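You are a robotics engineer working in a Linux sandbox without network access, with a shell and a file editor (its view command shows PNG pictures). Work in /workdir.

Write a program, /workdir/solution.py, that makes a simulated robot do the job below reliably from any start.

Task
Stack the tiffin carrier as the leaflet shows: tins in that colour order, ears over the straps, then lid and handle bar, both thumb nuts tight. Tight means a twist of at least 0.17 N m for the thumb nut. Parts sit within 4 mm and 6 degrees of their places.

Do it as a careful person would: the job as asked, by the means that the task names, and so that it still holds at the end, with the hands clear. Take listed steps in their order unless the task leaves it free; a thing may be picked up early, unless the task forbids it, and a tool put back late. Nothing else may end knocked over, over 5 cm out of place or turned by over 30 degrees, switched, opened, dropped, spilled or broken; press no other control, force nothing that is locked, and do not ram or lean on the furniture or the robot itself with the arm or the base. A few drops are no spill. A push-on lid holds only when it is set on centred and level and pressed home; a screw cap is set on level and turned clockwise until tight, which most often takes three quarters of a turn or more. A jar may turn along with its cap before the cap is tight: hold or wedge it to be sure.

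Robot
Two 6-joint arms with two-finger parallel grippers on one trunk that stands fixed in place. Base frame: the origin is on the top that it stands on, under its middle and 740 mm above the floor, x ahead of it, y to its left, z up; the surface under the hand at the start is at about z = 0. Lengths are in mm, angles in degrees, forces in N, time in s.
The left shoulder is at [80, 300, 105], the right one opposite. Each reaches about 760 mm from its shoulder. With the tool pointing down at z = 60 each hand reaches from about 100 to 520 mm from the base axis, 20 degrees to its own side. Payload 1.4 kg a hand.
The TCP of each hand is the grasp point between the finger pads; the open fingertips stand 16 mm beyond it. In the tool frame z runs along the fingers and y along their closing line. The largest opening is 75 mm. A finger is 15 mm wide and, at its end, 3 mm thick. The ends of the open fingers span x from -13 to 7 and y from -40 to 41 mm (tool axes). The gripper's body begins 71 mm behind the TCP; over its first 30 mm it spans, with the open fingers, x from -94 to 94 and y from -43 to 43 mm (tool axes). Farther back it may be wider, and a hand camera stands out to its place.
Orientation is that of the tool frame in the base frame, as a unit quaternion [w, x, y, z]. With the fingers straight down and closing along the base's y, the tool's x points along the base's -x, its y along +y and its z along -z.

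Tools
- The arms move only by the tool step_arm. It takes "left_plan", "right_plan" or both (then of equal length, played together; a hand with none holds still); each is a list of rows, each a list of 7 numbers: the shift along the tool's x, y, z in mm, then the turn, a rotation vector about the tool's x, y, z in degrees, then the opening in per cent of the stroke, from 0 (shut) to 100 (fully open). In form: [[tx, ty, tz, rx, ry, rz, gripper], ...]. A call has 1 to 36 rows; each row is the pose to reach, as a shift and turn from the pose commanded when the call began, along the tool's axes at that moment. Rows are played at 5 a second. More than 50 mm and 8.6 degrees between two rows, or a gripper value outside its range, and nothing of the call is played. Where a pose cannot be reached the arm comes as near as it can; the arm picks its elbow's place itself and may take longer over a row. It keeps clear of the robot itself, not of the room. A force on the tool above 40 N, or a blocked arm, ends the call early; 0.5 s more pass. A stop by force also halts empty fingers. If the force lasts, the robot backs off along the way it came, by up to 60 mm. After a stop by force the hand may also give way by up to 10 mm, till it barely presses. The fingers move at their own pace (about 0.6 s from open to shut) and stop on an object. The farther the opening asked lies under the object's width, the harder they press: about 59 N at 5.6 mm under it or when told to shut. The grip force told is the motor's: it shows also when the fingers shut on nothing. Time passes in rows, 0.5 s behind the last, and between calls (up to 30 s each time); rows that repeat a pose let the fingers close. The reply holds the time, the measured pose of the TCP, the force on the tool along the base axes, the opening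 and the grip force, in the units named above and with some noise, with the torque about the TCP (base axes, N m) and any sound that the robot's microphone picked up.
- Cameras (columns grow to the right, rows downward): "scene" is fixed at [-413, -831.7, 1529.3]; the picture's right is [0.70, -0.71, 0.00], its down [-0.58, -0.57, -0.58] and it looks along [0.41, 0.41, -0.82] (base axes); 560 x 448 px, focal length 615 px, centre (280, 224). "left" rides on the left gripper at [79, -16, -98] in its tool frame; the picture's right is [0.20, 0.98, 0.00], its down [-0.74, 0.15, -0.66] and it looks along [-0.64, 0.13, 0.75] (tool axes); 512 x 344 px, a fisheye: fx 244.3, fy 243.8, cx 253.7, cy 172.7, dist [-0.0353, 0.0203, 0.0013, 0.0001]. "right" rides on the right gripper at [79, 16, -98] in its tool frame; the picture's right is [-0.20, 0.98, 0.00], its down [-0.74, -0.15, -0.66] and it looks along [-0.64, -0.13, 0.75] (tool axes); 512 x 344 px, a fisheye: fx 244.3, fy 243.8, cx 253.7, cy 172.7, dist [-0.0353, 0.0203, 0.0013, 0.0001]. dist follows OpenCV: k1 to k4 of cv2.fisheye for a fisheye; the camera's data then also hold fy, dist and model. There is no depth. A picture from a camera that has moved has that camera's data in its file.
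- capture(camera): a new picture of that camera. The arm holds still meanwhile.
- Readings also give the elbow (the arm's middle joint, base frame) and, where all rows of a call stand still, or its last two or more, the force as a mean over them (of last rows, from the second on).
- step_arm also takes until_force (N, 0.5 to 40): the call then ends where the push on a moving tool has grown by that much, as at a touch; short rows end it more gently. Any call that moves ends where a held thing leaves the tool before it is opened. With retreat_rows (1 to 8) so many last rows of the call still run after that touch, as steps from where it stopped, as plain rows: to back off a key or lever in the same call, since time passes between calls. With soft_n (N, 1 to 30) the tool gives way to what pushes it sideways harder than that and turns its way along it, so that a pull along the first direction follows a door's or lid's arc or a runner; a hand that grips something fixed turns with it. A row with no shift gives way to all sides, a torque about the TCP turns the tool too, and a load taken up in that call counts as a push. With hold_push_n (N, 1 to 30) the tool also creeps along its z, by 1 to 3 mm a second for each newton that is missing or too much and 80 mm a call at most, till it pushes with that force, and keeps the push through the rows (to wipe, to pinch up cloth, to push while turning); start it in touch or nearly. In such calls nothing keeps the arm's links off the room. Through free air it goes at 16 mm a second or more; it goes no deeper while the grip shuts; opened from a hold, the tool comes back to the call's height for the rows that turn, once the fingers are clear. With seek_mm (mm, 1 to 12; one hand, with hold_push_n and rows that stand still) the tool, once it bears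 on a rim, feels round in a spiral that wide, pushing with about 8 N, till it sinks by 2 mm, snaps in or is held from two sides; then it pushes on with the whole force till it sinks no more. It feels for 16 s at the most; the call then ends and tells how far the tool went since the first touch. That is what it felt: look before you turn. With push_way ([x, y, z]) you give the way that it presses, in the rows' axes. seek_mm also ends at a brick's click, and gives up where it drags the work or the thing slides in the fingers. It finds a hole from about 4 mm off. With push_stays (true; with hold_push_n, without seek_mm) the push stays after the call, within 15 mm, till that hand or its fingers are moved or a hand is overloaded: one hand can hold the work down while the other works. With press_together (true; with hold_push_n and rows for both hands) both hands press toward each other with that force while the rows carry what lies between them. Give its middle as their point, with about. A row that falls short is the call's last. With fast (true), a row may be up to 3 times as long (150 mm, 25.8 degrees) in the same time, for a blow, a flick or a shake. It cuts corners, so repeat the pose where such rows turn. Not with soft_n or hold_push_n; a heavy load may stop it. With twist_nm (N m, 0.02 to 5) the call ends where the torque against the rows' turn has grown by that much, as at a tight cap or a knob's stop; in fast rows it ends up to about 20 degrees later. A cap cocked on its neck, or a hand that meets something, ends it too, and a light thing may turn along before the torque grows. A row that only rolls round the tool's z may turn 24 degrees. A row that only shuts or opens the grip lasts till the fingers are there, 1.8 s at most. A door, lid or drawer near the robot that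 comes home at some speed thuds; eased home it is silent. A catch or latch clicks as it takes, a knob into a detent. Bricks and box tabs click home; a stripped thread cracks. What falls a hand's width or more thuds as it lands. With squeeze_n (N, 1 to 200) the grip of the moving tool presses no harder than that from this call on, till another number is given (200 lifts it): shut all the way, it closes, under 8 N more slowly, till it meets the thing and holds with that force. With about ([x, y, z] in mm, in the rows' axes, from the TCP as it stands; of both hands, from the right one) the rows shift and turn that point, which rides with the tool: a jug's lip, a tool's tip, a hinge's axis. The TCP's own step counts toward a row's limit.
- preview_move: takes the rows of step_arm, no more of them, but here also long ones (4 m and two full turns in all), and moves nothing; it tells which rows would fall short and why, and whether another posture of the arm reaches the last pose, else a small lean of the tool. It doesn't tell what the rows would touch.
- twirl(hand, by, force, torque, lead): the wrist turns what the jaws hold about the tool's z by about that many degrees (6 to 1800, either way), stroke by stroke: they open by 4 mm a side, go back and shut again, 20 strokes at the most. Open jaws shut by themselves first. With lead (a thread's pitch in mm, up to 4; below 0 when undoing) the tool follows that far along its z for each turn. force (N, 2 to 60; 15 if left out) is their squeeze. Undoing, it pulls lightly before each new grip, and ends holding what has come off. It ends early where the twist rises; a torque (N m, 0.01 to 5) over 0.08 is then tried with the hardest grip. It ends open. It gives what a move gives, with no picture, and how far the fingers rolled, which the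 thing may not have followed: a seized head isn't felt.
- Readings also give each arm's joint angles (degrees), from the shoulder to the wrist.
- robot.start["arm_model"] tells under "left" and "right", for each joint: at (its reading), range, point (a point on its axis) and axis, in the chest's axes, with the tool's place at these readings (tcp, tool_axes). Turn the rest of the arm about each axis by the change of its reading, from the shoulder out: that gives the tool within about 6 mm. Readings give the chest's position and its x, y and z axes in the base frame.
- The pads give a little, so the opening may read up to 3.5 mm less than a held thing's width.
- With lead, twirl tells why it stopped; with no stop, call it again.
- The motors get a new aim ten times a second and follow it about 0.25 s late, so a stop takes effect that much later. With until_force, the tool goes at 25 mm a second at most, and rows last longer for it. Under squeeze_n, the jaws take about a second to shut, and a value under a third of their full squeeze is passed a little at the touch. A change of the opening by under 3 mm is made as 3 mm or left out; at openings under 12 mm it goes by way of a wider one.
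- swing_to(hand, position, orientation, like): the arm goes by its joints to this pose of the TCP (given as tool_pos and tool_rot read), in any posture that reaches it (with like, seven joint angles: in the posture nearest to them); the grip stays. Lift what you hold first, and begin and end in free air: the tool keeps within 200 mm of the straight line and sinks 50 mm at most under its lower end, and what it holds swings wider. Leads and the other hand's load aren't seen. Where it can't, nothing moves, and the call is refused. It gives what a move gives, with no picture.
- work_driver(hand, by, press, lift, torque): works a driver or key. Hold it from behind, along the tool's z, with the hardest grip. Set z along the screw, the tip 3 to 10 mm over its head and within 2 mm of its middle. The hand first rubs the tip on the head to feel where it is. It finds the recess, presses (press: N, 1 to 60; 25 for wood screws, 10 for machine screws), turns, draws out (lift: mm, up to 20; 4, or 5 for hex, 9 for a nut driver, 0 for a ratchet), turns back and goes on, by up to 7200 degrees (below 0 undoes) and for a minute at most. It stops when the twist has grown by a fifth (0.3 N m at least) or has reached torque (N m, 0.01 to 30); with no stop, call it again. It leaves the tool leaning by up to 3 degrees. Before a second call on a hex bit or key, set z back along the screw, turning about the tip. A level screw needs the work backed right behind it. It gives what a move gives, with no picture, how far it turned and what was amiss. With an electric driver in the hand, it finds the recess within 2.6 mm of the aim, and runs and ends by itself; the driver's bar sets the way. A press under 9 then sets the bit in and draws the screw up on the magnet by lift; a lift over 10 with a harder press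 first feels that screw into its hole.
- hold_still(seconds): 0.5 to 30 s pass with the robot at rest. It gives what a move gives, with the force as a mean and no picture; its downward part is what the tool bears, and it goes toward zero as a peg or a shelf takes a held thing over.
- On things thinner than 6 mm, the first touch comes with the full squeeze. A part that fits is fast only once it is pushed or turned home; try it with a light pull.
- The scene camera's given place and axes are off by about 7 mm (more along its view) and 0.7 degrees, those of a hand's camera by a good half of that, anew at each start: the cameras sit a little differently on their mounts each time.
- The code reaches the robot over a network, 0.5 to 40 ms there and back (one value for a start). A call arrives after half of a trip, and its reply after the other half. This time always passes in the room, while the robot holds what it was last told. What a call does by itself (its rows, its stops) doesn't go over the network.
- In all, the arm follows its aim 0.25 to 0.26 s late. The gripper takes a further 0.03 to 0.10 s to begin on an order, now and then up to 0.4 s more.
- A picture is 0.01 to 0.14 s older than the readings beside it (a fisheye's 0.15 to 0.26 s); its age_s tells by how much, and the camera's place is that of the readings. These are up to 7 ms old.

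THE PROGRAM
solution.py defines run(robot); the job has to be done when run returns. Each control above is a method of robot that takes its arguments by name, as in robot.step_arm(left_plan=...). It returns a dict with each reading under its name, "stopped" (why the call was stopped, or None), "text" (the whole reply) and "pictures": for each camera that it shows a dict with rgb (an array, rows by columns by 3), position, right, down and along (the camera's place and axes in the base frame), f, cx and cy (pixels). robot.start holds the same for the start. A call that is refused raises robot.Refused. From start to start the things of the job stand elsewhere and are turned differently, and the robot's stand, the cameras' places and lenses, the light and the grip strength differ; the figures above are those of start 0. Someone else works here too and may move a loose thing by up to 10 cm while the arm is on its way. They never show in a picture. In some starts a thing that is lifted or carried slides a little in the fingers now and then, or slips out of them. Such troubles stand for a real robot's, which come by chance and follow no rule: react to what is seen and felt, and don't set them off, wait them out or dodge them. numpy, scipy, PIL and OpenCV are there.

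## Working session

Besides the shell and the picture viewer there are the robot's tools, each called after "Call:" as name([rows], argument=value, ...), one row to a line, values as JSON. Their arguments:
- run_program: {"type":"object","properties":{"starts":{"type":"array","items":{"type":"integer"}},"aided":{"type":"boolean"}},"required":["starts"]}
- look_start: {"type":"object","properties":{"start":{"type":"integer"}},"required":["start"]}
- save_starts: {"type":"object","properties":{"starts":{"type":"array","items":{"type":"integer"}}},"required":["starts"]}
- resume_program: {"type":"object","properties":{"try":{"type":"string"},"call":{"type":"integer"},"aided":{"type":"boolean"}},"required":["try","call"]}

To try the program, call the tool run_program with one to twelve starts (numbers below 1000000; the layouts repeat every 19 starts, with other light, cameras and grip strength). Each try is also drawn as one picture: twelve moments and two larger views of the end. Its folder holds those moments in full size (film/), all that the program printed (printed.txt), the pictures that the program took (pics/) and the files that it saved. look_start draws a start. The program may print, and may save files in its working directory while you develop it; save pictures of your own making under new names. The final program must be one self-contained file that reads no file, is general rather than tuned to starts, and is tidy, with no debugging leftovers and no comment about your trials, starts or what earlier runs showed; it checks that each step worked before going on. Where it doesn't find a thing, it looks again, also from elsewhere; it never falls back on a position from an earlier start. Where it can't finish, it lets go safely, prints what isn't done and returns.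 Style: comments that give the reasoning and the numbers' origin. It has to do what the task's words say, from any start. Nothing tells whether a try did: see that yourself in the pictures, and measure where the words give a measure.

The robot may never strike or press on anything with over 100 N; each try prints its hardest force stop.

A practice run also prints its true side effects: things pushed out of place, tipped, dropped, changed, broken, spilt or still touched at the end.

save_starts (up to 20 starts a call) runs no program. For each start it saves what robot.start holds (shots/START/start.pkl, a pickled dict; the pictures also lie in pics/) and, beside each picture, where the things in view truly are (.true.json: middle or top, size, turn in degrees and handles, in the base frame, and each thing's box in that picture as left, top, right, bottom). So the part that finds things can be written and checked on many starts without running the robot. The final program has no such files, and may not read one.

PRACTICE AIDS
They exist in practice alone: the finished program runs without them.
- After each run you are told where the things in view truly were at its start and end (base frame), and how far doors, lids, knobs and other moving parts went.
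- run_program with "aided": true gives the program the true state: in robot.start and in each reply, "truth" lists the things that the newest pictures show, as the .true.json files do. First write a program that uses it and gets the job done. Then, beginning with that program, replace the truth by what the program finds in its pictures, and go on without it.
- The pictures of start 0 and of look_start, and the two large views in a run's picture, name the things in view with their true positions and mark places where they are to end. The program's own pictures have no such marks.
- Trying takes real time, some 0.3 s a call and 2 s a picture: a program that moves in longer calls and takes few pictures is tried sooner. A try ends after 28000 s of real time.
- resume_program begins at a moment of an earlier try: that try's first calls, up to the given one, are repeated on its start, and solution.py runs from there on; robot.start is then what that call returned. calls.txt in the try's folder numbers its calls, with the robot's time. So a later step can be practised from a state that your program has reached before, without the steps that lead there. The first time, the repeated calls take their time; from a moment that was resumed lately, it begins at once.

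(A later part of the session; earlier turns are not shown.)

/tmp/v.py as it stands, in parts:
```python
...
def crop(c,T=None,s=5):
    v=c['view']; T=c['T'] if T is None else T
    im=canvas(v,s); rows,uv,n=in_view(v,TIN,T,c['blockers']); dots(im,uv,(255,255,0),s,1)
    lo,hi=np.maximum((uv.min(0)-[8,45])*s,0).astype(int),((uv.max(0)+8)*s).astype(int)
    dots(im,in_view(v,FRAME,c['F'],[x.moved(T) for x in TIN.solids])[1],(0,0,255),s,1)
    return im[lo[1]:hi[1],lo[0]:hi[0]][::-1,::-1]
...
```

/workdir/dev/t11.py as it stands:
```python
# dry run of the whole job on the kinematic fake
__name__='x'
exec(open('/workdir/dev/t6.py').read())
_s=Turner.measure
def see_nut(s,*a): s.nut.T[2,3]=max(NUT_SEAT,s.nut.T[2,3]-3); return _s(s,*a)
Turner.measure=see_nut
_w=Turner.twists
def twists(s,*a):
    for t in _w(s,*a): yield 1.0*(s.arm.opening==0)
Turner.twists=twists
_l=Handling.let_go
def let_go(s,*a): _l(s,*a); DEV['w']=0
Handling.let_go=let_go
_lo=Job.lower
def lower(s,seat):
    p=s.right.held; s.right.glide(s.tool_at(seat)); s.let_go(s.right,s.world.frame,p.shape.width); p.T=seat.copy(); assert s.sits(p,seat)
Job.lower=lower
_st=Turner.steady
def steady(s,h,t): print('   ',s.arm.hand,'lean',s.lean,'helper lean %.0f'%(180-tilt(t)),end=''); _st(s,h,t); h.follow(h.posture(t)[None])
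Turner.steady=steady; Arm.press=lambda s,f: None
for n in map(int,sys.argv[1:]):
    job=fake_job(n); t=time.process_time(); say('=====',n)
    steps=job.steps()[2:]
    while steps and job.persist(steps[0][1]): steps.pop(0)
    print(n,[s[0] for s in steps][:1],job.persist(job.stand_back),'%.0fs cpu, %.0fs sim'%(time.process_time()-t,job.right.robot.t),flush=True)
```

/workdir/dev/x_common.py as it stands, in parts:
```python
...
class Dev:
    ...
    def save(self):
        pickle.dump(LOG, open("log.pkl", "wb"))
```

Call:
run_program(starts=[200,201,202,203,204,205,206,207,208,209,210,211])

```text
start 200: the program ran to its end; ended at 1384 s after 951 calls; force stops 0; side effects: none; picture: runs/036_start200/film.png
truly, at the start (base frame, mm): tiffin carrier frame middle [382.0, -47.0, 86.0], turned 27.0 degrees; tiffin tin middle [426.0, -251.0, 31.0], turned -91.0 degrees; tiffin tin middle [236.0, 154.0, 31.0], turned 26.0 degrees; tiffin tin middle [427.0, 150.0, 31.0], turned -90.0 degrees; tiffin lid middle [249.0, -242.0, 22.0], turned 179.0 degrees; handle bar middle [352.0, 265.0, 30.0], turned 0.0 degrees; thumb nut middle [307.0, 322.0, 15.0], turned 90.0 degrees; thumb nut middle [486.0, 317.0, 15.0], turned -117.0 degrees; parts board middle [351.0, -249.0, 4.0], turned -91.0 degrees; parts board middle [352.0, 210.0, 4.0], turned -90.0 degrees; face towel middle [451.0, -458.0, 24.0], its own corners [[440.0, -392.0, 18.0], [481.0, -469.0, 3.0], [481.0, -397.0, 22.0], [351.0, -553.0, 4.0]], 24% lying open; tiffin carrier leaflet middle [631.0, -64.0, 133.0], turned -88.0 degrees; gift napkin middle [461.0, -628.0, 18.0], its own corners [[406.0, -704.0, 25.0], [506.0, -669.0, 2.0], [506.0, -670.0, 20.0], [362.0, -624.0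, 5.0]], 22% lying open
truly, at the end (base frame, mm): tiffin carrier frame middle [380.0, -49.0, 86.0], turned 22.0 degrees; tiffin tin middle [381.0, -49.0, 31.0], turned -158.0 degrees; tiffin tin middle [381.0, -49.0, 72.0], turned 21.0 degrees; tiffin tin middle [380.0, -49.0, 113.0], turned -159.0 degrees; tiffin lid middle [380.0, -48.0, 143.0], turned 156.0 degrees; handle bar middle [381.0, -50.0, 179.0], turned 22.0 degrees; thumb nut middle [444.0, -24.0, 170.0], turned -113.0 degrees; thumb nut middle [317.0, -74.0, 170.0], turned 106.0 degrees; face towel middle [451.0, -458.0, 24.0], its own corners [[440.0, -392.0, 18.0], [481.0, -469.0, 3.0], [481.0, -397.0, 22.0], [351.0, -553.0, 4.0]], 24% lying open; parts board middle [352.0, 210.0, 4.0], turned -90.0 degrees; gift napkin middle [461.0, -628.0, 18.0], its own corners [[406.0, -704.0, 25.0], [506.0, -669.0, 2.0], [506.0, -670.0, 20.0], [362.0, -624.0, 5.0]], 22% lying open; parts board middle [351.0, -249.0, 4.0], turned -91.0 degrees
Setback: a move of the left arm fell short (stopped in row 5 (left hand): the held thing left the tool; the commanded pose is now the measured one).
Setback: a move of the left arm fell short (stopped in row 6 (left hand): the held thing left the tool; the commanded pose is now the measured one).
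The tiffin carrier is stacked and both thumb nuts are tight.

start 201: the program ran to its end; ended at 1224 s after 869 calls; force stops 0; side effects: none; picture: runs/036_start201/film.png
truly, at the start (base frame, mm): tiffin carrier frame middle [359.0, -141.0, 86.0], turned 111.0 degrees; tiffin tin middle [386.0, -350.0, 31.0], turned -88.0 degrees; tiffin tin middle [227.0, 50.0, 31.0], turned -90.0 degrees; tiffin tin middle [377.0, 50.0, 31.0], turned -90.0 degrees; tiffin lid middle [223.0, -345.0, 22.0], turned -170.0 degrees; handle bar middle [302.0, 165.0, 30.0], turned 0.0 degrees; thumb nut middle [283.0, 259.0, 9.0], turned -89.0 degrees; thumb nut middle [278.0, 215.0, 15.0], turned -148.0 degrees; parts board middle [311.0, -353.0, 4.0], turned -88.0 degrees; parts board middle [302.0, 110.0, 4.0], turned -90.0 degrees; tiffin carrier leaflet middle [582.0, -120.0, 133.0], turned -89.0 degrees; face towel middle [401.0, -558.0, 24.0], its own corners [[390.0, -492.0, 18.0], [431.0, -569.0, 3.0], [431.0, -497.0, 22.0], [301.0, -653.0, 4.0]], 24% lying open; ribbon spool middle [617.0, 485.0, 15.0], turned 90.0 degrees; gift napkin middle [411.0, -728.0, 18.0], its own corners [[356.0, -804.0, 25.0], [456.0, -769.0, 2.0], [456.0, -770.0, 20.0], [312.0, -724.0, 5.0]], 22% lying open
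truly, at the end (base frame, mm): tiffin carrier frame middle [360.0, -139.0, 86.0], turned 105.0 degrees; tiffin tin middle [360.0, -139.0, 31.0], turned -75.0 degrees; tiffin tin middle [360.0, -139.0, 72.0], turned -75.0 degrees; tiffin tin middle [361.0, -139.0, 113.0], turned -76.0 degrees; tiffin lid middle [361.0, -138.0, 143.0], turned -135.0 degrees; handle bar middle [361.0, -139.0, 179.0], turned -76.0 degrees; thumb nut middle [378.0, -205.0, 170.0], turned 114.0 degrees; thumb nut middle [343.0, -73.0, 170.0], turned 157.0 degrees; face towel middle [401.0, -558.0, 24.0], its own corners [[390.0, -492.0, 18.0], [431.0, -569.0, 3.0], [431.0, -497.0, 22.0], [301.0, -653.0, 4.0]], 24% lying open; parts board middle [311.0, -353.0, 4.0], turned -88.0 degrees; parts board middle [302.0, 110.0, 4.0], turned -90.0 degrees; gift napkin middle [411.0, -728.0, 18.0], its own corners [[356.0, -804.0, 25.0], [456.0, -769.0, 2.0], [456.0, -770.0, 20.0], [312.0, -724.0, 5.0]], 22% lying open; ribbon spool middle [617.0, 485.0, 15.0], turned 90.0 degrees
The tiffin carrier is stacked and both thumb nuts are tight.

start 202: the program ran to its end; ended at 1383 s after 931 calls; force stops 0; side effects: none; picture: runs/036_start202/film.png
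truly, at the start (base frame, mm): tiffin carrier frame middle [368.0, -53.0, 86.0], turned -1.0 degrees; tiffin tin middle [427.0, -239.0, 31.0], turned -88.0 degrees; tiffin tin middle [273.0, 132.0, 31.0], turned -94.0 degrees; tiffin tin middle [423.0, 122.0, 31.0], turned -94.0 degrees; tiffin lid middle [252.0, -284.0, 22.0], turned 175.0 degrees; handle bar middle [492.0, 291.0, 30.0], turned 130.0 degrees; thumb nut middle [317.0, 284.0, 15.0], turned -173.0 degrees; thumb nut middle [368.0, 323.0, 15.0], turned -149.0 degrees; parts board middle [352.0, -241.0, 4.0], turned -88.0 degrees; parts board middle [352.0, 187.0, 4.0], turned -94.0 degrees; face towel middle [451.0, -458.0, 24.0], its own corners [[440.0, -392.0, 18.0], [481.0, -469.0, 3.0], [481.0, -397.0, 22.0], [351.0, -553.0, 4.0]], 24% lying open; tiffin carrier leaflet middle [623.0, -24.0, 133.0], turned -89.0 degrees; gift napkin middle [461.0, -628.0, 18.0], its own corners [[406.0, -704.0, 25.0], [506.0, -669.0, 2.0], [506.0, -670.0, 20.0], [362.0, -624.0, 5.0]], 22% lying open; ribbon spool middle [667.0, 585.0, 15.0], turned 90.0 degrees
truly, at the end (base frame, mm): tiffin carrier frame middle [365.0, -53.0, 86.0], turned -6.0 degrees; tiffin tin middle [366.0, -54.0, 31.0], turned 174.0 degrees; tiffin tin middle [365.0, -53.0, 72.0], turned 174.0 degrees; tiffin tin middle [365.0, -53.0, 113.0], turned 175.0 degrees; tiffin lid middle [363.0, -53.0, 143.0], turned -141.0 degrees; handle bar middle [364.0, -53.0, 179.0], turned 174.0 degrees; thumb nut middle [433.0, -60.0, 170.0], turned 82.0 degrees; thumb nut middle [297.0, -46.0, 170.0], turned 74.0 degrees; face towel middle [451.0, -458.0, 24.0], its own corners [[440.0, -392.0, 18.0], [481.0, -469.0, 3.0], [481.0, -397.0, 22.0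], [351.0, -553.0, 4.0]], 24% lying open; parts board middle [352.0, 187.0, 4.0], turned -94.0 degrees; gift napkin middle [461.0, -628.0, 18.0], its own corners [[406.0, -704.0, 25.0], [506.0, -669.0, 2.0], [506.0, -670.0, 20.0], [362.0, -624.0, 5.0]], 22% lying open; parts board middle [352.0, -241.0, 4.0], turned -88.0 degrees
Setback: the right hand can't take the thumb nut where it lies.
Setback: the right hand can't take the thumb nut where it lies.
The tiffin carrier is stacked and both thumb nuts are tight.

start 203: the program ran to its end; ended at 1277 s after 851 calls; force stops 0; side effects: none; picture: runs/036_start203/film.png
truly, at the start (base frame, mm): tiffin carrier frame middle [318.0, -148.0, 86.0], turned 22.0 degrees; tiffin tin middle [391.0, -351.0, 31.0], turned -89.0 degrees; tiffin tin middle [175.0, 76.0, 31.0], turned 173.0 degrees; tiffin tin middle [355.0, 64.0, 31.0], turned -95.0 degrees; tiffin lid middle [194.0, -352.0, 22.0], turned -168.0 degrees; handle bar middle [290.0, 185.0, 30.0], turned -5.0 degrees; thumb nut middle [335.0, 223.0, 15.0], turned 131.0 degrees; thumb nut middle [398.0, 274.0, 12.0], turned 180.0 degrees; parts board middle [316.0, -352.0, 4.0], turned -89.0 degrees; tiffin carrier leaflet middle [583.0, -166.0, 133.0], turned -89.0 degrees; parts board middle [285.0, 131.0, 4.0], turned -95.0 degrees; face towel middle [401.0, -558.0, 24.0], its own corners [[390.0, -492.0, 18.0], [431.0, -569.0, 3.0], [431.0, -497.0, 22.0], [301.0, -653.0, 4.0]], 24% lying open; ribbon spool middle [617.0, 485.0, 15.0], turned 90.0 degrees; gift napkin middle [411.0, -728.0, 18.0], its own corners [[356.0, -804.0, 25.0], [456.0, -769.0, 2.0], [456.0, -770.0, 20.0], [312.0, -724.0, 5.0]], 22% lying open
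truly, at the end (base frame, mm): tiffin carrier frame middle [318.0, -149.0, 86.0], turned 15.0 degrees; tiffin tin middle [318.0, -149.0, 31.0], turned 15.0 degrees; tiffin tin middle [317.0, -149.0, 72.0], turned -165.0 degrees; tiffin tin middle [318.0, -150.0, 113.0], turned -165.0 degrees; tiffin lid middle [318.0, -149.0, 143.0], turned -107.0 degrees; handle bar middle [319.0, -149.0, 179.0], turned 15.0 degrees; thumb nut middle [384.0, -132.0, 170.0], turned 8.0 degrees; thumb nut middle [252.0, -167.0, 170.0], turned -96.0 degrees; face towel middle [401.0, -558.0, 24.0], its own corners [[390.0, -492.0, 18.0], [431.0, -569.0, 3.0], [431.0, -497.0, 22.0], [301.0, -653.0, 4.0]], 24% lying open; parts board middle [316.0, -352.0, 4.0], turned -89.0 degrees; parts board middle [285.0, 131.0, 4.0], turned -95.0 degrees; gift napkin middle [411.0, -728.0, 18.0], its own corners [[356.0, -804.0, 25.0], [456.0, -769.0, 2.0], [456.0, -770.0, 20.0], [312.0, -724.0, 5.0]], 22% lying open; ribbon spool middle [617.0, 485.0, 15.0], turned 90.0 degrees
The tiffin carrier is stacked and both thumb nuts are tight.

start 204: the program ran to its end; ended at 1474 s after 1087 calls; force stops 0; side effects: none; picture: runs/036_start204/film.png
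truly, at the start (base frame, mm): tiffin carrier frame middle [382.0, -67.0, 86.0], turned -91.0 degrees; tiffin tin middle [420.0, -255.0, 31.0], turned -90.0 degrees; tiffin tin middle [245.0, 167.0, 31.0], turned -96.0 degrees; tiffin tin middle [394.0, 151.0, 31.0], turned -96.0 degrees; tiffin lid middle [259.0, -265.0, 22.0], turned 18.0 degrees; handle bar middle [407.0, 265.0, 30.0], turned 177.0 degrees; thumb nut middle [309.0, 376.0, 12.0], turned -2.0 degrees; thumb nut middle [430.0, 328.0, 15.0], turned 78.0 degrees; parts board middle [345.0, -254.0, 4.0], turned -90.0 degrees; parts board middle [326.0, 219.0, 4.0], turned -96.0 degrees; face towel middle [451.0, -458.0, 24.0], its own corners [[440.0, -392.0, 18.0], [481.0, -469.0, 3.0], [481.0, -397.0, 22.0], [351.0, -553.0, 4.0]], 24% lying open; tiffin carrier leaflet middle [611.0, -38.0, 133.0], turned -91.0 degrees; gift napkin middle [461.0, -628.0, 18.0], its own corners [[406.0, -704.0, 25.0], [506.0, -669.0, 2.0], [506.0, -670.0, 20.0], [362.0, -624.0, 5.0]], 22% lying open; ribbon spool middle [667.0, 585.0, 15.0], turned 90.0 degrees; ribbon spool middle [677.0, -595.0, 15.0], turned 90.0 degrees
truly, at the end (base frame, mm): tiffin carrier frame middle [389.0, -65.0, 86.0], turned -104.0 degrees; tiffin tin middle [390.0, -65.0, 31.0], turned -104.0 degrees; tiffin tin middle [390.0, -65.0, 72.0], turned -104.0 degrees; tiffin tin middle [390.0, -65.0, 113.0], turned -104.0 degrees; tiffin lid middle [392.0, -64.0, 143.0], turned 52.0 degrees; handle bar middle [390.0, -64.0, 179.0], turned 77.0 degrees; thumb nut middle [406.0, 2.0, 170.0], turned 60.0 degrees; thumb nut middle [373.0, -131.0, 170.0], turned -49.0 degrees; face towel middle [451.0, -458.0, 24.0], its own corners [[440.0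, -392.0, 18.0], [481.0, -469.0, 3.0], [481.0, -397.0, 22.0], [351.0, -553.0, 4.0]], 24% lying open; parts board middle [326.0, 219.0, 4.0], turned -96.0 degrees; gift napkin middle [461.0, -628.0, 18.0], its own corners [[406.0, -704.0, 25.0], [506.0, -669.0, 2.0], [506.0, -670.0, 20.0], [362.0, -624.0, 5.0]], 22% lying open; parts board middle [345.0, -254.0, 4.0], turned -90.0 degrees
Setback: there is no clear way for the left arm.
The tiffin carrier is stacked and both thumb nuts are tight.

start 205: the program ran to its end; ended at 1400 s after 1039 calls; force stops 0; side effects: none; picture: runs/036_start205/film.png
truly, at the start (base frame, mm): tiffin carrier frame middle [349.0, -147.0, 86.0], turned -98.0 degrees; tiffin tin middle [409.0, -327.0, 31.0], turned 3.0 degrees; tiffin tin middle [228.0, 91.0, 31.0], turned -97.0 degrees; tiffin tin middle [384.0, 55.0, 31.0], turned 70.0 degrees; tiffin lid middle [241.0, -366.0, 22.0], turned -177.0 degrees; handle bar middle [316.0, 196.0, 30.0], turned -7.0 degrees; thumb nut middle [352.0, 259.0, 15.0], turned -88.0 degrees; thumb nut middle [447.0, 245.0, 15.0], turned -52.0 degrees; parts board middle [347.0, -348.0, 4.0], turned -90.0 degrees; parts board middle [309.0, 141.0, 4.0], turned -97.0 degrees; tiffin carrier leaflet middle [629.0, -156.0, 133.0], turned -92.0 degrees; face towel middle [451.0, -558.0, 24.0], its own corners [[440.0, -492.0, 18.0], [481.0, -569.0, 3.0], [481.0, -497.0, 22.0], [351.0, -653.0, 4.0]], 24% lying open; ribbon spool middle [667.0, 485.0, 15.0], turned 90.0 degrees
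truly, at the end (base frame, mm): tiffin carrier frame middle [349.0, -144.0, 86.0], turned -99.0 degrees; tiffin tin middle [349.0, -145.0, 31.0], turned 81.0 degrees; tiffin tin middle [349.0, -143.0, 72.0], turned -99.0 degrees; tiffin tin middle [348.0, -145.0, 113.0], turned 81.0 degrees; tiffin lid middle [347.0, -144.0, 143.0], turned -158.0 degrees; handle bar middle [350.0, -143.0, 179.0], turned -99.0 degrees; thumb nut middle [360.0, -76.0, 170.0], turned -115.0 degrees; thumb nut middle [338.0, -211.0, 170.0], turned -174.0 degrees; parts board middle [347.0, -348.0, 4.0], turned -90.0 degrees; face towel middle [451.0, -558.0, 24.0], its own corners [[440.0, -492.0, 18.0], [481.0, -569.0, 3.0], [481.0, -497.0, 22.0], [351.0, -653.0, 4.0]], 24% lying open; parts board middle [310.0, 141.0, 4.0], turned -97.0 degrees; gift napkin middle [461.0, -728.0, 18.0], its own corners [[406.0, -804.0, 25.0], [506.0, -769.0, 2.0], [506.0, -770.0, 20.0], [362.0, -724.0, 5.0]], 22% lying open
The tiffin carrier is stacked and both thumb nuts are tight.

start 206: the program ran to its end; ended at 1244 s after 868 calls; force stops 0; side effects: none; picture: runs/036_start206/film.png
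truly, at the start (base frame, mm): tiffin carrier frame middle [297.0, -145.0, 86.0], turned 34.0 degrees; tiffin tin middle [420.0, -362.0, 31.0], turned -93.0 degrees; tiffin tin middle [256.0, 69.0, 31.0], turned 3.0 degrees; tiffin tin middle [428.0, 52.0, 31.0], turned -90.0 degrees; tiffin lid middle [225.0, -376.0, 22.0], turned 25.0 degrees; handle bar middle [353.0, 168.0, 30.0], turned 0.0 degrees; thumb nut middle [309.0, 225.0, 15.0], turned 90.0 degrees; thumb nut middle [473.0, 209.0, 15.0], turned 85.0 degrees; parts board middle [345.0, -359.0, 4.0], turned -93.0 degrees; parts board middle [353.0, 113.0, 4.0], turned -90.0 degrees; tiffin carrier leaflet middle [624.0, -155.0, 133.0], turned -93.0 degrees; face towel middle [451.0, -558.0, 24.0], its own corners [[440.0, -492.0, 18.0], [481.0, -569.0, 3.0], [481.0, -497.0, 22.0], [351.0, -653.0, 4.0]], 24% lying open; ribbon spool middle [667.0, 485.0, 15.0], turned 90.0 degrees
truly, at the end (base frame, mm): tiffin carrier frame middle [300.0, -146.0, 86.0], turned 26.0 degrees; tiffin tin middle [301.0, -146.0, 31.0], turned -154.0 degrees; tiffin tin middle [301.0, -145.0, 72.0], turned 26.0 degrees; tiffin tin middle [301.0, -146.0, 113.0], turned -154.0 degrees; tiffin lid middle [300.0, -147.0, 143.0], turned 72.0 degrees; handle bar middle [301.0, -146.0, 179.0], turned 27.0 degrees; thumb nut middle [239.0, -176.0, 170.0], turned 9.0 degrees; thumb nut middle [362.0, -115.0, 170.0], turned -8.0 degrees; parts board middle [345.0, -359.0, 4.0], turned -93.0 degrees; face towel middle [451.0, -558.0, 24.0], its own corners [[440.0, -492.0, 18.0], [481.0, -569.0, 3.0], [481.0, -497.0, 22.0], [351.0, -653.0, 4.0]], 24% lying open; parts board middle [353.0, 113.0, 4.0], turned -90.0 degrees;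 gift napkin middle [461.0, -728.0, 18.0], its own corners [[406.0, -804.0, 25.0], [506.0, -769.0, 2.0], [506.0, -770.0, 20.0], [362.0, -724.0, 5.0]], 22% lying open
The tiffin carrier is stacked and both thumb nuts are tight.

start 207: the program ran to its end; ended at 1277 s after 894 calls; force stops 0; side effects: none; picture: runs/036_start207/film.png
truly, at the start (base frame, mm): tiffin carrier frame middle [353.0, -159.0, 86.0], turned -89.0 degrees; tiffin tin middle [420.0, -365.0, 31.0], turned -96.0 degrees; tiffin tin middle [275.0, 62.0, 31.0], turned -95.0 degrees; tiffin tin middle [426.0, 32.0, 31.0], turned -83.0 degrees; tiffin lid middle [236.0, -372.0, 22.0], turned 51.0 degrees; handle bar middle [371.0, 184.0, 30.0], turned 177.0 degrees; thumb nut middle [344.0, 264.0, 11.0], turned -18.0 degrees; thumb nut middle [388.0, 242.0, 15.0], turned -26.0 degrees; parts board middle [345.0, -357.0, 4.0], turned -96.0 degrees; parts board middle [355.0, 115.0, 4.0], turned -95.0 degrees; tiffin carrier leaflet middle [633.0, -139.0, 133.0], turned -91.0 degrees; face towel middle [451.0, -558.0, 24.0], its own corners [[440.0, -492.0, 18.0], [481.0, -569.0, 3.0], [481.0, -497.0, 22.0], [351.0, -653.0, 4.0]], 24% lying open; ribbon spool middle [667.0, 485.0, 15.0], turned 90.0 degrees
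truly, at the end (base frame, mm): tiffin carrier frame middle [352.0, -156.0, 86.0], turned -93.0 degrees; tiffin tin middle [353.0, -156.0, 31.0], turned -93.0 degrees; tiffin tin middle [353.0, -155.0, 72.0], turned -93.0 degrees; tiffin tin middle [352.0, -155.0, 113.0], turned -93.0 degrees; tiffin lid middle [352.0, -155.0, 143.0], turned 118.0 degrees; handle bar middle [352.0, -155.0, 179.0], turned 87.0 degrees; thumb nut middle [356.0, -87.0, 170.0], turned 137.0 degrees; thumb nut middle [349.0, -224.0, 170.0], turned -128.0 degrees; parts board middle [345.0, -357.0, 4.0], turned -96.0 degrees; face towel middle [451.0, -558.0, 24.0], its own corners [[440.0, -492.0, 18.0], [481.0, -569.0, 3.0], [481.0, -497.0, 22.0], [351.0, -653.0, 4.0]], 24% lying open; parts board middle [355.0, 115.0, 4.0], turned -95.0 degrees; gift napkin middle [461.0, -728.0, 18.0], its own corners [[406.0, -804.0, 25.0], [506.0, -769.0, 2.0], [506.0, -770.0, 20.0], [362.0, -724.0, 5.0]], 22% lying open
The tiffin carrier is stacked and both thumb nuts are tight.

start 208: the program ran to its end; ended at 1285 s after 896 calls; force stops 0; side effects: none; picture: runs/036_start208/film.png
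truly, at the start (base frame, mm): tiffin carrier frame middle [274.0, -149.0, 86.0], turned 103.0 degrees; tiffin tin middle [377.0, -345.0, 31.0], turned -90.0 degrees; tiffin tin middle [189.0, 66.0, 31.0], turned -95.0 degrees; tiffin tin middle [357.0, 37.0, 31.0], turned 86.0 degrees; tiffin lid middle [213.0, -390.0, 22.0], turned 38.0 degrees; handle bar middle [274.0, 174.0, 30.0], turned -5.0 degrees; thumb nut middle [370.0, 235.0, 15.0], turned -79.0 degrees; thumb nut middle [259.0, 268.0, 11.0], turned -165.0 degrees; parts board middle [302.0, -345.0, 4.0], turned -90.0 degrees; tiffin carrier leaflet middle [577.0, -145.0, 133.0], turned -90.0 degrees; parts board middle [269.0, 119.0, 4.0], turned -95.0 degrees; face towel middle [401.0, -558.0, 24.0], its own corners [[390.0, -492.0, 18.0], [431.0, -569.0, 3.0], [431.0, -497.0, 22.0], [301.0, -653.0, 4.0]], 24% lying open; ribbon spool middle [617.0, 485.0, 15.0], turned 90.0 degrees; gift napkin middle [411.0, -728.0, 18.0], its own corners [[356.0, -804.0, 25.0], [456.0, -769.0, 2.0], [456.0, -770.0, 20.0], [312.0, -724.0, 5.0]], 22% lying open
truly, at the end (base frame, mm): tiffin carrier frame middle [274.0, -150.0, 86.0], turned 100.0 degrees; tiffin tin middle [275.0, -150.0, 31.0], turned -80.0 degrees; tiffin tin middle [275.0, -149.0, 72.0], turned -80.0 degrees; tiffin tin middle [275.0, -150.0, 113.0], turned 100.0 degrees; tiffin lid middle [274.0, -151.0, 143.0], turned 114.0 degrees; handle bar middle [274.0, -150.0, 179.0], turned -79.0 degrees; thumb nut middle [286.0, -217.0, 170.0], turned -132.0 degrees; thumb nut middle [262.0, -82.0, 170.0], turned 18.0 degrees; face towel middle [401.0, -558.0, 24.0], its own corners [[390.0, -492.0, 18.0], [431.0, -569.0, 3.0], [431.0, -497.0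, 22.0], [301.0, -653.0, 4.0]], 24% lying open; parts board middle [302.0, -345.0, 4.0], turned -90.0 degrees; parts board middle [269.0, 119.0, 4.0], turned -95.0 degrees; gift napkin middle [411.0, -728.0, 18.0], its own corners [[356.0, -804.0, 25.0], [456.0, -769.0, 2.0], [456.0, -770.0, 20.0], [312.0, -724.0, 5.0]], 22% lying open; ribbon spool middle [617.0, 485.0, 15.0], turned 90.0 degrees
Setback: the thumb nut isn't where it was.
The tiffin carrier is stacked and both thumb nuts are tight.

start 209: the program ran to its end; ended at 1234 s after 836 calls; force stops 0; side effects: none; picture: runs/036_start209/film.png
truly, at the start (base frame, mm): tiffin carrier frame middle [351.0, -191.0, 86.0], turned -84.0 degrees; tiffin tin middle [432.0, -391.0, 31.0], turned 103.0 degrees; tiffin tin middle [236.0, 26.0, 31.0], turned -97.0 degrees; tiffin tin middle [385.0, 7.0, 31.0], turned -97.0 degrees; tiffin lid middle [256.0, -385.0, 22.0], turned 64.0 degrees; handle bar middle [456.0, 129.0, 30.0], turned 162.0 degrees; thumb nut middle [330.0, 177.0, 15.0], turned 58.0 degrees; thumb nut middle [472.0, 192.0, 15.0], turned -29.0 degrees; parts board middle [344.0, -402.0, 4.0], turned -87.0 degrees; tiffin carrier leaflet middle [622.0, -220.0, 133.0], turned -90.0 degrees; parts board middle [318.0, 76.0, 4.0], turned -97.0 degrees; ribbon spool middle [667.0, 435.0, 15.0], turned 90.0 degrees; face towel middle [451.0, -608.0, 24.0], its own corners [[440.0, -542.0, 18.0], [481.0, -619.0, 3.0], [481.0, -547.0, 22.0], [351.0, -703.0, 4.0]], 24% lying open
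truly, at the end (base frame, mm): tiffin carrier frame middle [353.0, -191.0, 86.0], turned -90.0 degrees; tiffin tin middle [353.0, -192.0, 31.0], turned -90.0 degrees; tiffin tin middle [353.0, -192.0, 72.0], turned -90.0 degrees; tiffin tin middle [354.0, -192.0, 113.0], turned -90.0 degrees; tiffin lid middle [353.0, -192.0, 143.0], turned 132.0 degrees; handle bar middle [353.0, -192.0, 179.0], turned 90.0 degrees; thumb nut middle [352.0, -123.0, 170.0], turned 1.0 degrees; thumb nut middle [353.0, -260.0, 170.0], turned -150.0 degrees; parts board middle [344.0, -402.0, 4.0], turned -87.0 degrees; face towel middle [451.0, -608.0, 24.0], its own corners [[440.0, -542.0, 18.0], [481.0, -619.0, 3.0], [481.0, -547.0, 22.0], [351.0, -703.0, 4.0]], 24% lying open; parts board middle [318.0, 76.0, 4.0], turned -97.0 degrees; ribbon spool middle [667.0, 435.0, 15.0], turned 90.0 degrees
The tiffin carrier is stacked and both thumb nuts are tight.

start 210: the program ran to its end; ended at 1246 s after 864 calls; force stops 0; side effects: none; picture: runs/036_start210/film.png
truly, at the start (base frame, mm): tiffin carrier frame middle [339.0, -197.0, 86.0], turned 156.0 degrees; tiffin tin middle [369.0, -407.0, 31.0], turned -88.0 degrees; tiffin tin middle [192.0, 18.0, 31.0], turned 97.0 degrees; tiffin tin middle [379.0, 7.0, 31.0], turned -90.0 degrees; tiffin lid middle [176.0, -427.0, 22.0], turned -167.0 degrees; handle bar middle [441.0, 192.0, 30.0], turned -85.0 degrees; thumb nut middle [276.0, 214.0, 11.0], turned 4.0 degrees; thumb nut middle [341.0, 221.0, 12.0], turned -6.0 degrees; tiffin carrier leaflet middle [575.0, -213.0, 133.0], turned -89.0 degrees; parts board middle [294.0, -409.0, 4.0], turned -88.0 degrees; parts board middle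 [304.0, 67.0, 4.0], turned -90.0 degrees; ribbon spool middle [617.0, 435.0, 15.0], turned 90.0 degrees; face towel middle [401.0, -608.0, 24.0], its own corners [[390.0, -542.0, 18.0], [431.0, -619.0, 3.0], [431.0, -547.0, 22.0], [301.0, -703.0, 4.0]], 24% lying open
truly, at the end (base frame, mm): tiffin carrier frame middle [335.0, -194.0, 86.0], turned 151.0 degrees; tiffin tin middle [335.0, -195.0, 31.0], turned -29.0 degrees; tiffin tin middle [335.0, -194.0, 72.0], turned -29.0 degrees; tiffin tin middle [334.0, -195.0, 113.0], turned 151.0 degrees; tiffin lid middle [334.0, -195.0, 143.0], turned -76.0 degrees; handle bar middle [335.0, -194.0, 179.0], turned 151.0 degrees; thumb nut middle [395.0, -228.0, 170.0], turned 95.0 degrees; thumb nut middle [275.0, -161.0, 170.0], turned 52.0 degrees; parts board middle [295.0, -409.0, 4.0], turned -88.0 degrees; face towel middle [401.0, -608.0, 24.0], its own corners [[390.0, -542.0, 18.0], [431.0, -619.0, 3.0], [431.0, -547.0, 22.0], [301.0, -703.0, 4.0]], 24% lying open; parts board middle [304.0, 67.0, 4.0], turned -90.0 degrees; gift napkin middle [411.0, -778.0, 18.0], its own corners [[356.0, -854.0, 25.0], [456.0, -819.0, 2.0], [456.0, -820.0, 20.0], [312.0, -774.0, 5.0]], 22% lying open
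The tiffin carrier is stacked and both thumb nuts are tight.

start 211: the program ran to its end; ended at 1241 s after 849 calls; force stops 0; side effects: none; picture: runs/036_start211/film.png
truly, at the start (base frame, mm): tiffin carrier frame middle [343.0, -36.0, 86.0], turned 44.0 degrees; tiffin tin middle [419.0, -298.0, 31.0], turned 91.0 degrees; tiffin tin middle [240.0, 159.0, 31.0], turned 96.0 degrees; tiffin tin middle [429.0, 168.0, 31.0], turned -88.0 degrees; tiffin lid middle [235.0, -243.0, 22.0], turned 78.0 degrees; handle bar middle [350.0, 281.0, 30.0], turned 2.0 degrees; thumb nut middle [451.0, 333.0, 15.0], turned 166.0 degrees; thumb nut middle [311.0, 347.0, 15.0], turned 179.0 degrees; parts board middle [337.0, -257.0, 4.0], turned -92.0 degrees; parts board middle [352.0, 226.0, 4.0], turned -88.0 degrees; face towel middle [451.0, -458.0, 24.0], its own corners [[440.0, -392.0, 18.0], [481.0, -469.0, 3.0], [481.0, -397.0, 22.0], [351.0, -553.0, 4.0]], 24% lying open; tiffin carrier leaflet middle [636.0, -43.0, 133.0], turned -90.0 degrees; gift napkin middle [461.0, -628.0, 18.0], its own corners [[406.0, -704.0, 25.0], [506.0, -669.0, 2.0], [506.0, -670.0, 20.0], [362.0, -624.0, 5.0]], 22% lying open; ribbon spool middle [677.0, -595.0, 15.0], turned 90.0 degrees
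truly, at the end (base frame, mm): tiffin carrier frame middle [343.0, -36.0, 86.0], turned 40.0 degrees; tiffin tin middle [344.0, -36.0, 31.0], turned -141.0 degrees; tiffin tin middle [344.0, -36.0, 72.0], turned 40.0 degrees; tiffin tin middle [344.0, -37.0, 113.0], turned -140.0 degrees; tiffin lid middle [344.0, -36.0, 143.0], turned 141.0 degrees; handle bar middle [344.0, -36.0, 179.0], turned 40.0 degrees; thumb nut middle [290.0, -80.0, 170.0], turned 22.0 degrees; thumb nut middle [396.0, 7.0, 170.0], turned -26.0 degrees; face towel middle [451.0, -458.0, 24.0], its own corners [[440.0, -392.0, 18.0], [481.0, -469.0, 3.0], [481.0, -397.0, 22.0], [351.0, -553.0, 4.0]], 24% lying open; parts board middle [352.0, 226.0, 4.0], turned -88.0 degrees; parts board middle [337.0, -257.0, 4.0], turned -92.0 degrees; gift napkin middle [461.0, -628.0, 18.0], its own corners [[406.0, -704.0, 25.0], [506.0, -669.0, 2.0], [506.0, -670.0, 20.0], [362.0, -624.0, 5.0]], 22% lying open
The tiffin carrier is stacked and both thumb nuts are tight.
```

```bash
cd /workdir && ls runs/036_start200 runs/036_start200/film && rm -f /tmp/a.jpg && python3 - <<'EOF'
from PIL import Image
import glob
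ims=[]
for s in range(200,212):
    f=sorted(glob.glob(f'runs/036_start{s}/film/11_*.png'))[0]
    ims.append(Image.open(f).convert('RGB'))
w,h=ims[0].size
print(w,h)
M=Image.new('RGB',(w*4,h*3))
for i,im in enumerate(ims): M.paste(im,((i%4)*w,(i//4)*h))
M.thumbnail((1900,1900)); M.save('/tmp/a.jpg',quality=88)
EOF
```

```text
runs/036_start200:
calls.txt
film
film.png
pics
printed.txt
solution.py

runs/036_start200/film:
00_0s.png
01_57s.png
02_99s.png
03_154s.png
04_217s.png
05_334s.png
06_457s.png
07_664s.png
08_778s.png
09_965s.png
10_1136s.png
11_1384s.png
640 400
```

View /tmp/a.jpg

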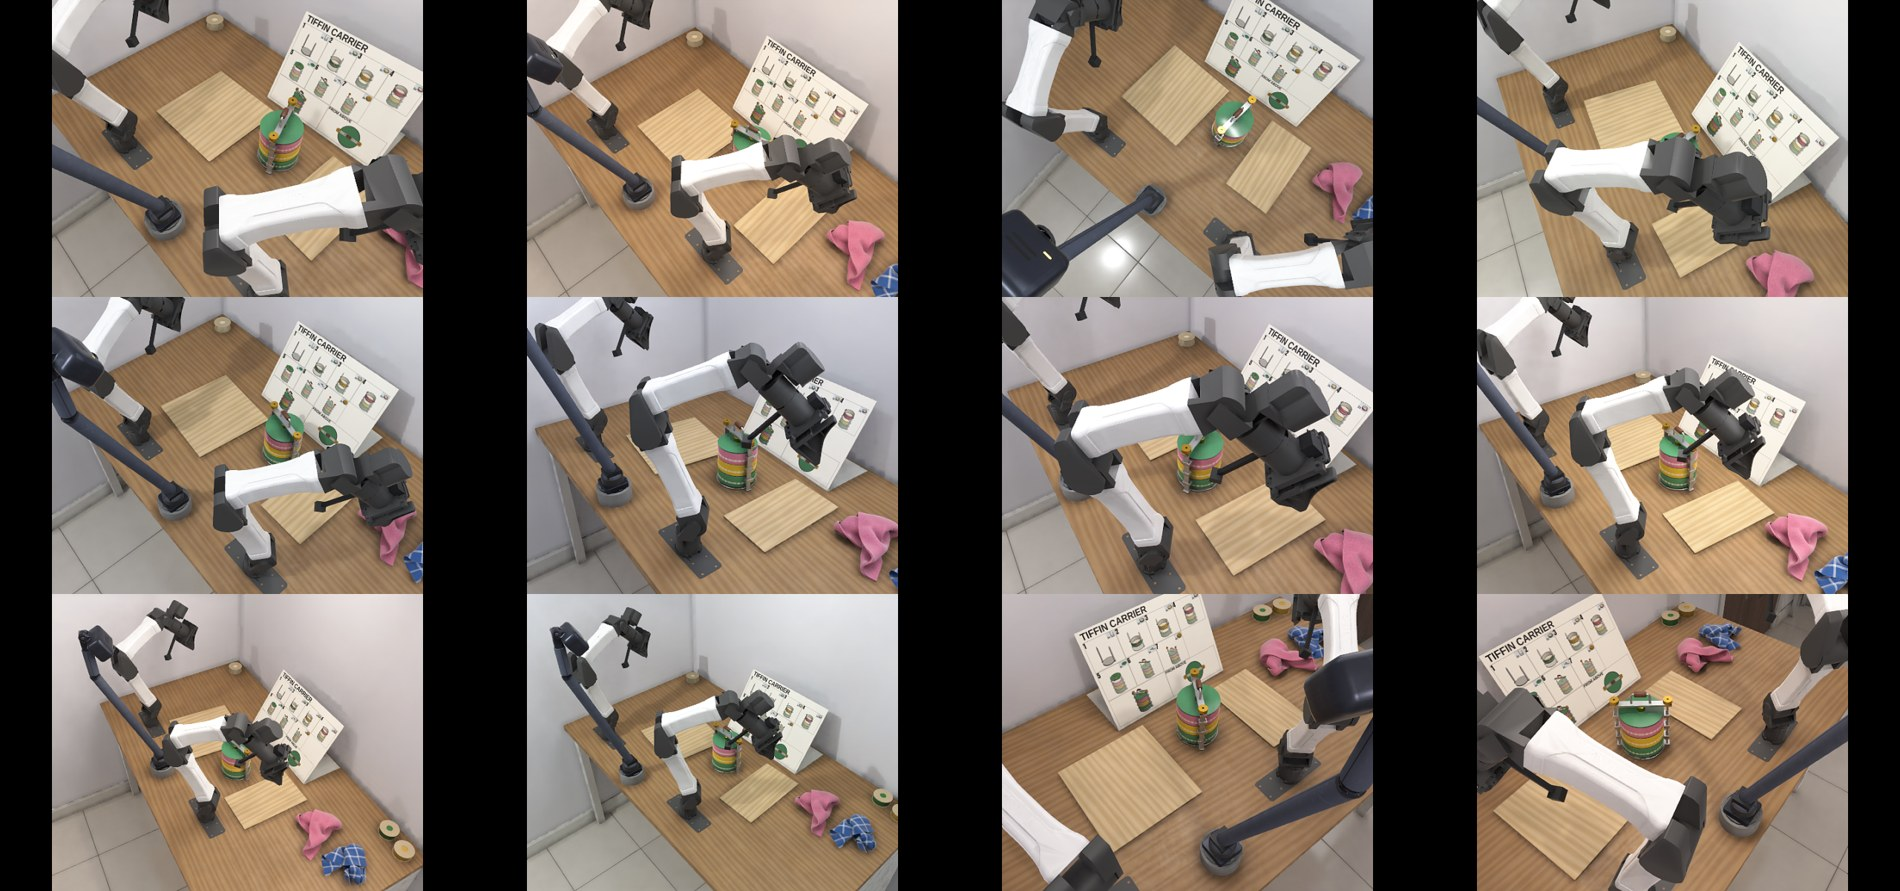

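```bash
cd /workdir && rm -f /tmp/a.jpg && cat > dev/endviews.py <<'EOF'
import sys
from PIL import Image
run=sys.argv[1]; ims=[]
for s in sys.argv[2:]:
    im=Image.open(f'runs/{run}_start{s}/film.png').convert('RGB'); w,h=im.size
    ims.append(im.crop((0,int(h*0.58),w,h)))
w,h=ims[0].size
M=Image.new('RGB',(w*2,h*((len(ims)+1)//2)))
for i,im in enumerate(ims): M.paste(im,((i%2)*w,(i//2)*h))
M.thumbnail((1900,1900)); M.save('/tmp/a.jpg',quality=88)
EOF
python3 dev/endviews.py 036 201 202 203 208
```

```text
(no output)
```

View /tmp/a.jpg

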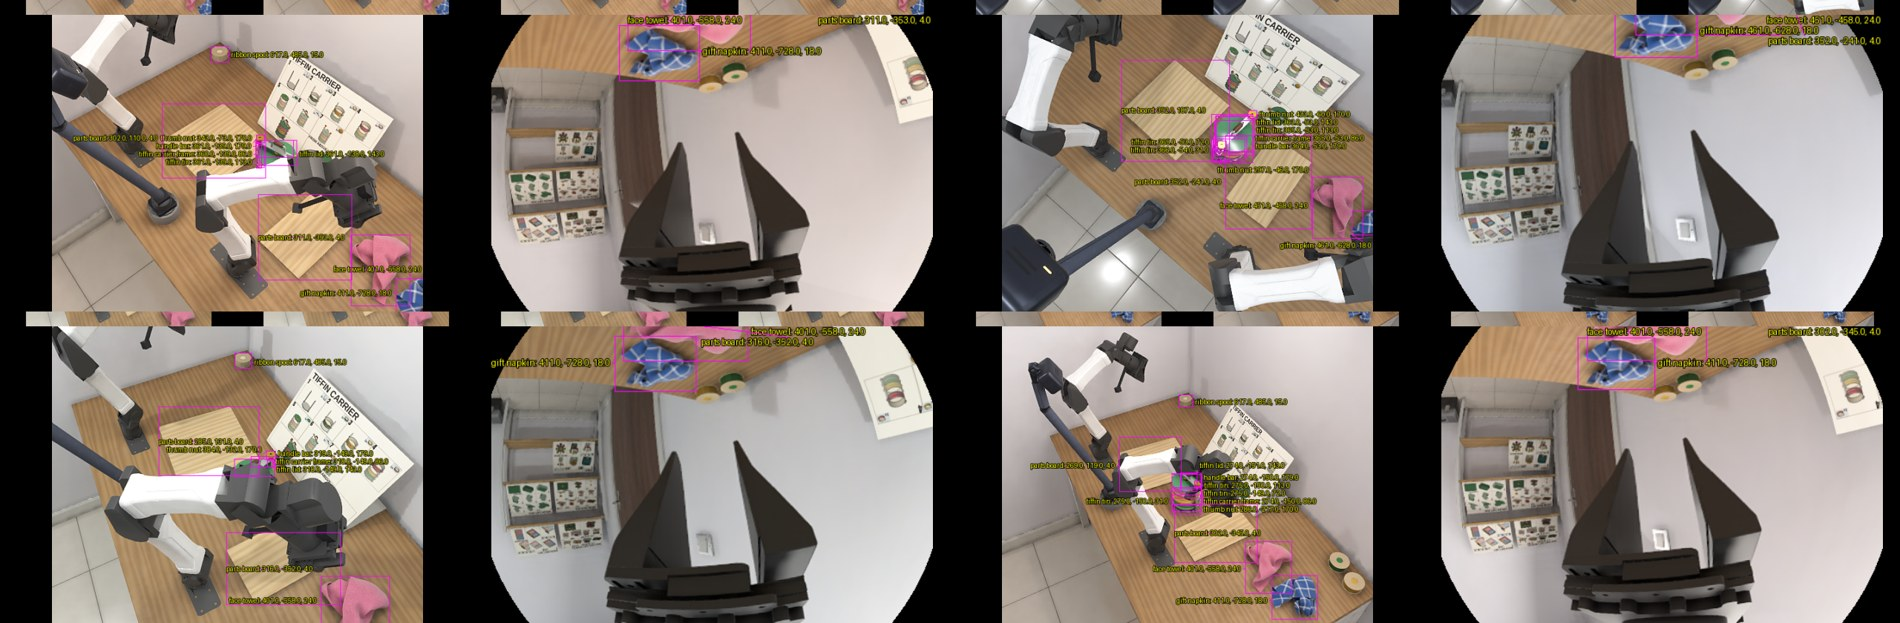

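```bash
cd /workdir && rm -f /tmp/a.jpg && cat > dev/frames.py <<'EOF'
import sys,glob
from PIL import Image
run=sys.argv[1]; ks=sys.argv[2].split(','); ims=[]
for s in sys.argv[3:]:
    for k in ks:
        im=Image.open(glob.glob(f'runs/{run}_start{s}/film/{k}_*.png')[0]).convert('RGB')
        ims.append(im.crop((200,40,560,330)))
w,h=ims[0].size; n=len(ks) if len(ks)>1 else 4
M=Image.new('RGB',(w*n,h*((len(ims)+n-1)//n)))
for i,im in enumerate(ims): M.paste(im,((i%n)*w,(i//n)*h))
M.save('/tmp/a.jpg',quality=90)
EOF
python3 dev/frames.py 036 05,06,07,08,09 201 202 203 208
```

```text
(no output)
```

View /tmp/a.jpg

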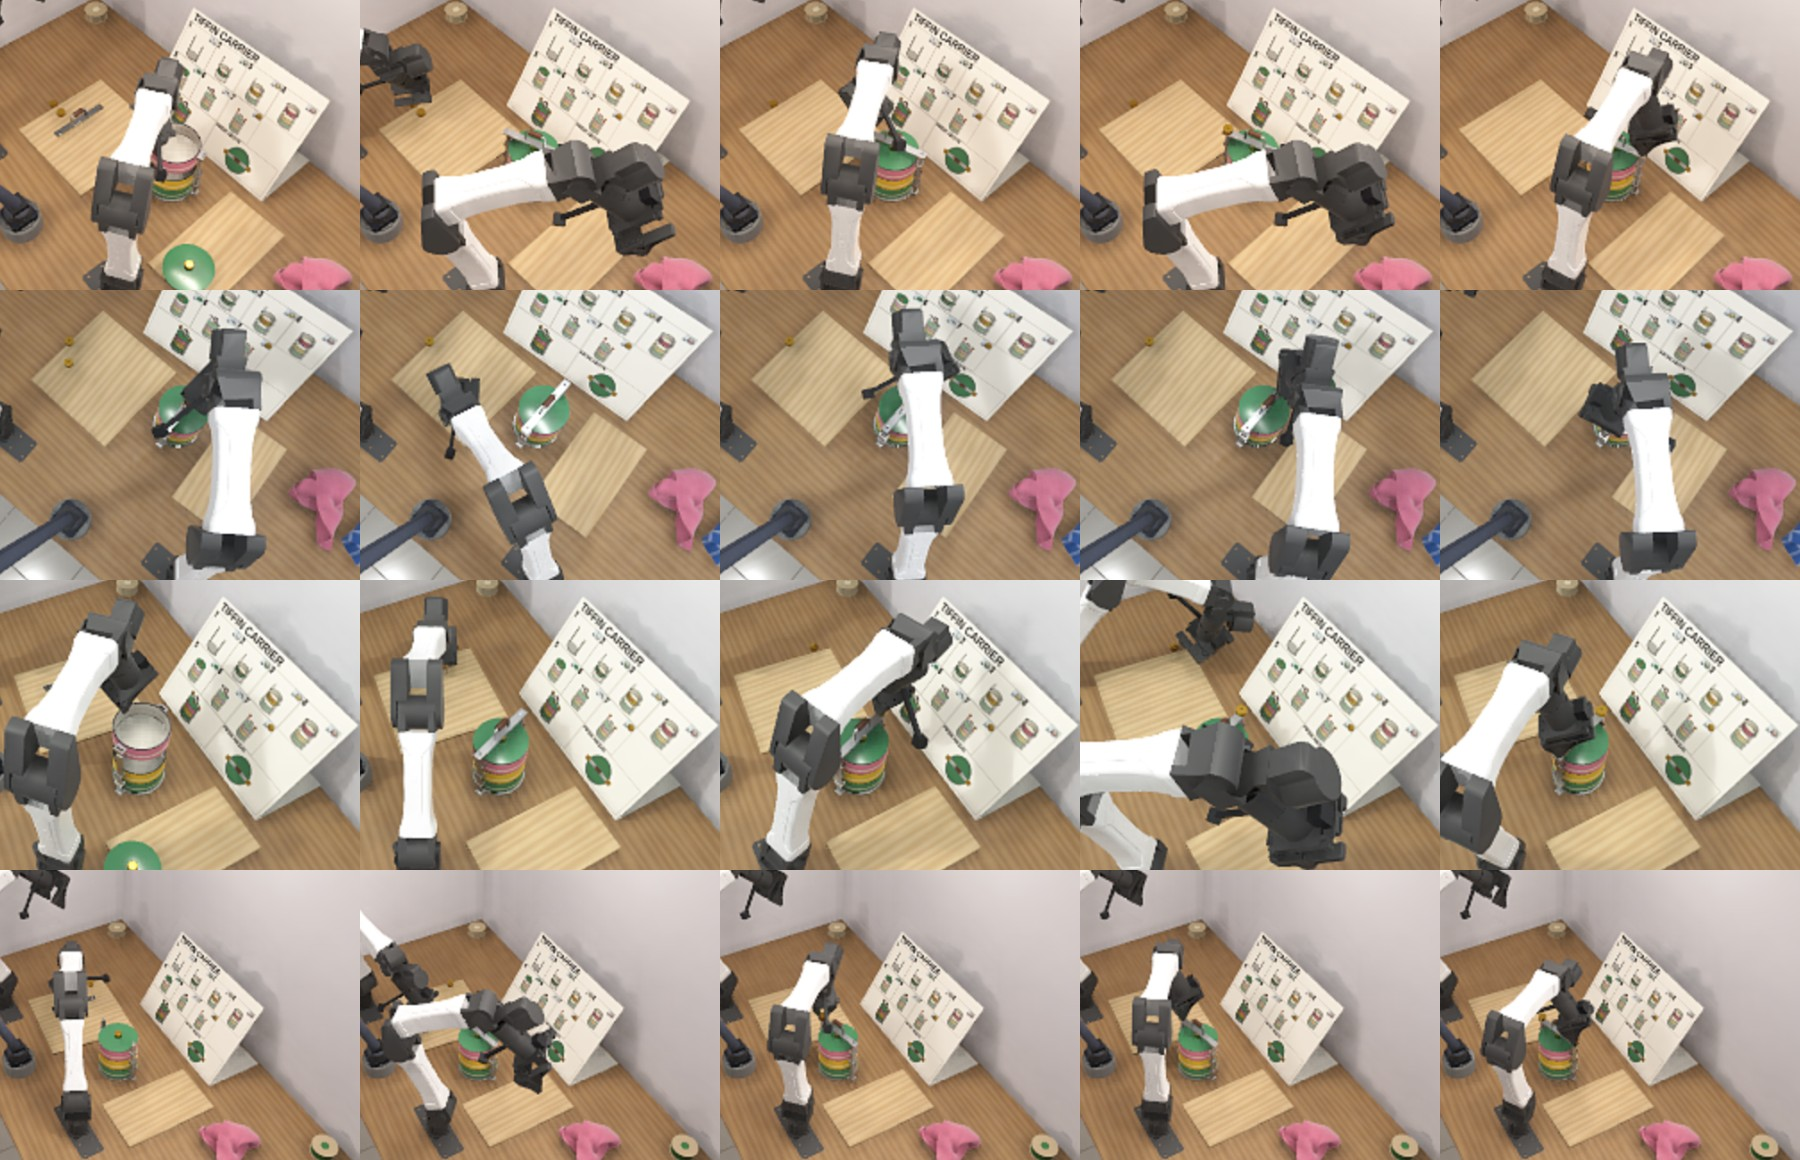

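```bash
cd /workdir; cat dev/t30.py; cat dev/cams.py; ls dev
```

```text
# dry run that reports each set-down
import sys
args=sys.argv[1:]; sys.argv=sys.argv[:1]
exec(open('/workdir/dev/t11.py').read())
_say=say
def say(*a):
    if str(a[0])=='set down': print(' down(%.0f,%.0f tip %.0f)'%(*a[1][:2],a[2]),end='')
Turner.steady=lambda s,h,t:(_st(s,h,t),h.follow(h.posture(t)[None]))
for n in map(int,args):
    job=fake_job(n); t=time.process_time()
    steps=job.steps()[2:]
    while steps and job.persist(steps[0][1]): steps.pop(0)
    print(' |',n,[s[0] for s in steps][:1],job.persist(job.stand_back),'%.0fs cpu'%(time.process_time()-t),flush=True)
# camera places of a final-build try, by call number
import sys,glob,json,os
run,a,b=sys.argv[1],int(sys.argv[2]),int(sys.argv[3])
calls=[l.split() for l in open(f'/workdir/runs/{run}/calls.txt')]
pics=sorted(glob.glob(f'/workdir/runs/{run}/pics/*.json'),key=lambda f:int(os.path.basename(f).split('_')[0]))[3:]
pics=[p for p in pics if 'true' not in p]
k=0; line=''
for c in calls:
    n=int(c[0])
    if c[3]=='capture':
        if a<=n<=b:
            d=json.load(open(pics[k])); print(line,'|',n,os.path.basename(pics[k])[:-5],[round(x) for x in d['position']],[round(x,1) for x in d['along']]); line=''
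        k+=1
    elif a<=n<=b: line+={'step_arm':'s','swing_to':'W','hold_still':'h'}.get(c[3],'?')
S.json
a.png
b.png
b_shapes_old.py
build.sh
camT.pkl
camdata.pkl
camdata2.pkl
camfit.py
cams.py
dips.py
ed.py
endviews.py
errfit.py
errfit2.py
errfit3.py
events.py
fake.py
final031.py
final036.py
frames.py
fric.py
harness.py
lg.sh
lib.py
ov.py
ov0.png
ov12.png
ov18.png
ov2.py
ov6.png
ovc.py
ovs.py
plot.py
reach.py
relsum.py
resume.txt
rp.py
shapecal.py
shapes_fit.py
sheet.py
sol026.py
sol027.py
sol028.py
sol030.py
sol034.py
src027
src028
src030
src031
src034
t.py
t1.py
t10.py
t11.py
t12.py
t13.py
t14.py
t15.py
t16.py
t17.py
t18.py
t2.py
t20.py
t21.py
t22.py
t23.py
t24.py
t25.py
t26.py
t27.py
t28.py
t29.py
t3.py
t30.py
t31.py
t4.py
t5.py
t6.py
t7.py
t8.py
t9.py
toy.py
tr.py
truthcmp.py
tw.py
tw2.py
vis0.py
x1.py
x2.py
x3.py
x4.py
x5.py
x6.py
x7.py
x_common.py
y1.py
y2.py
y3.py
y4.py
```

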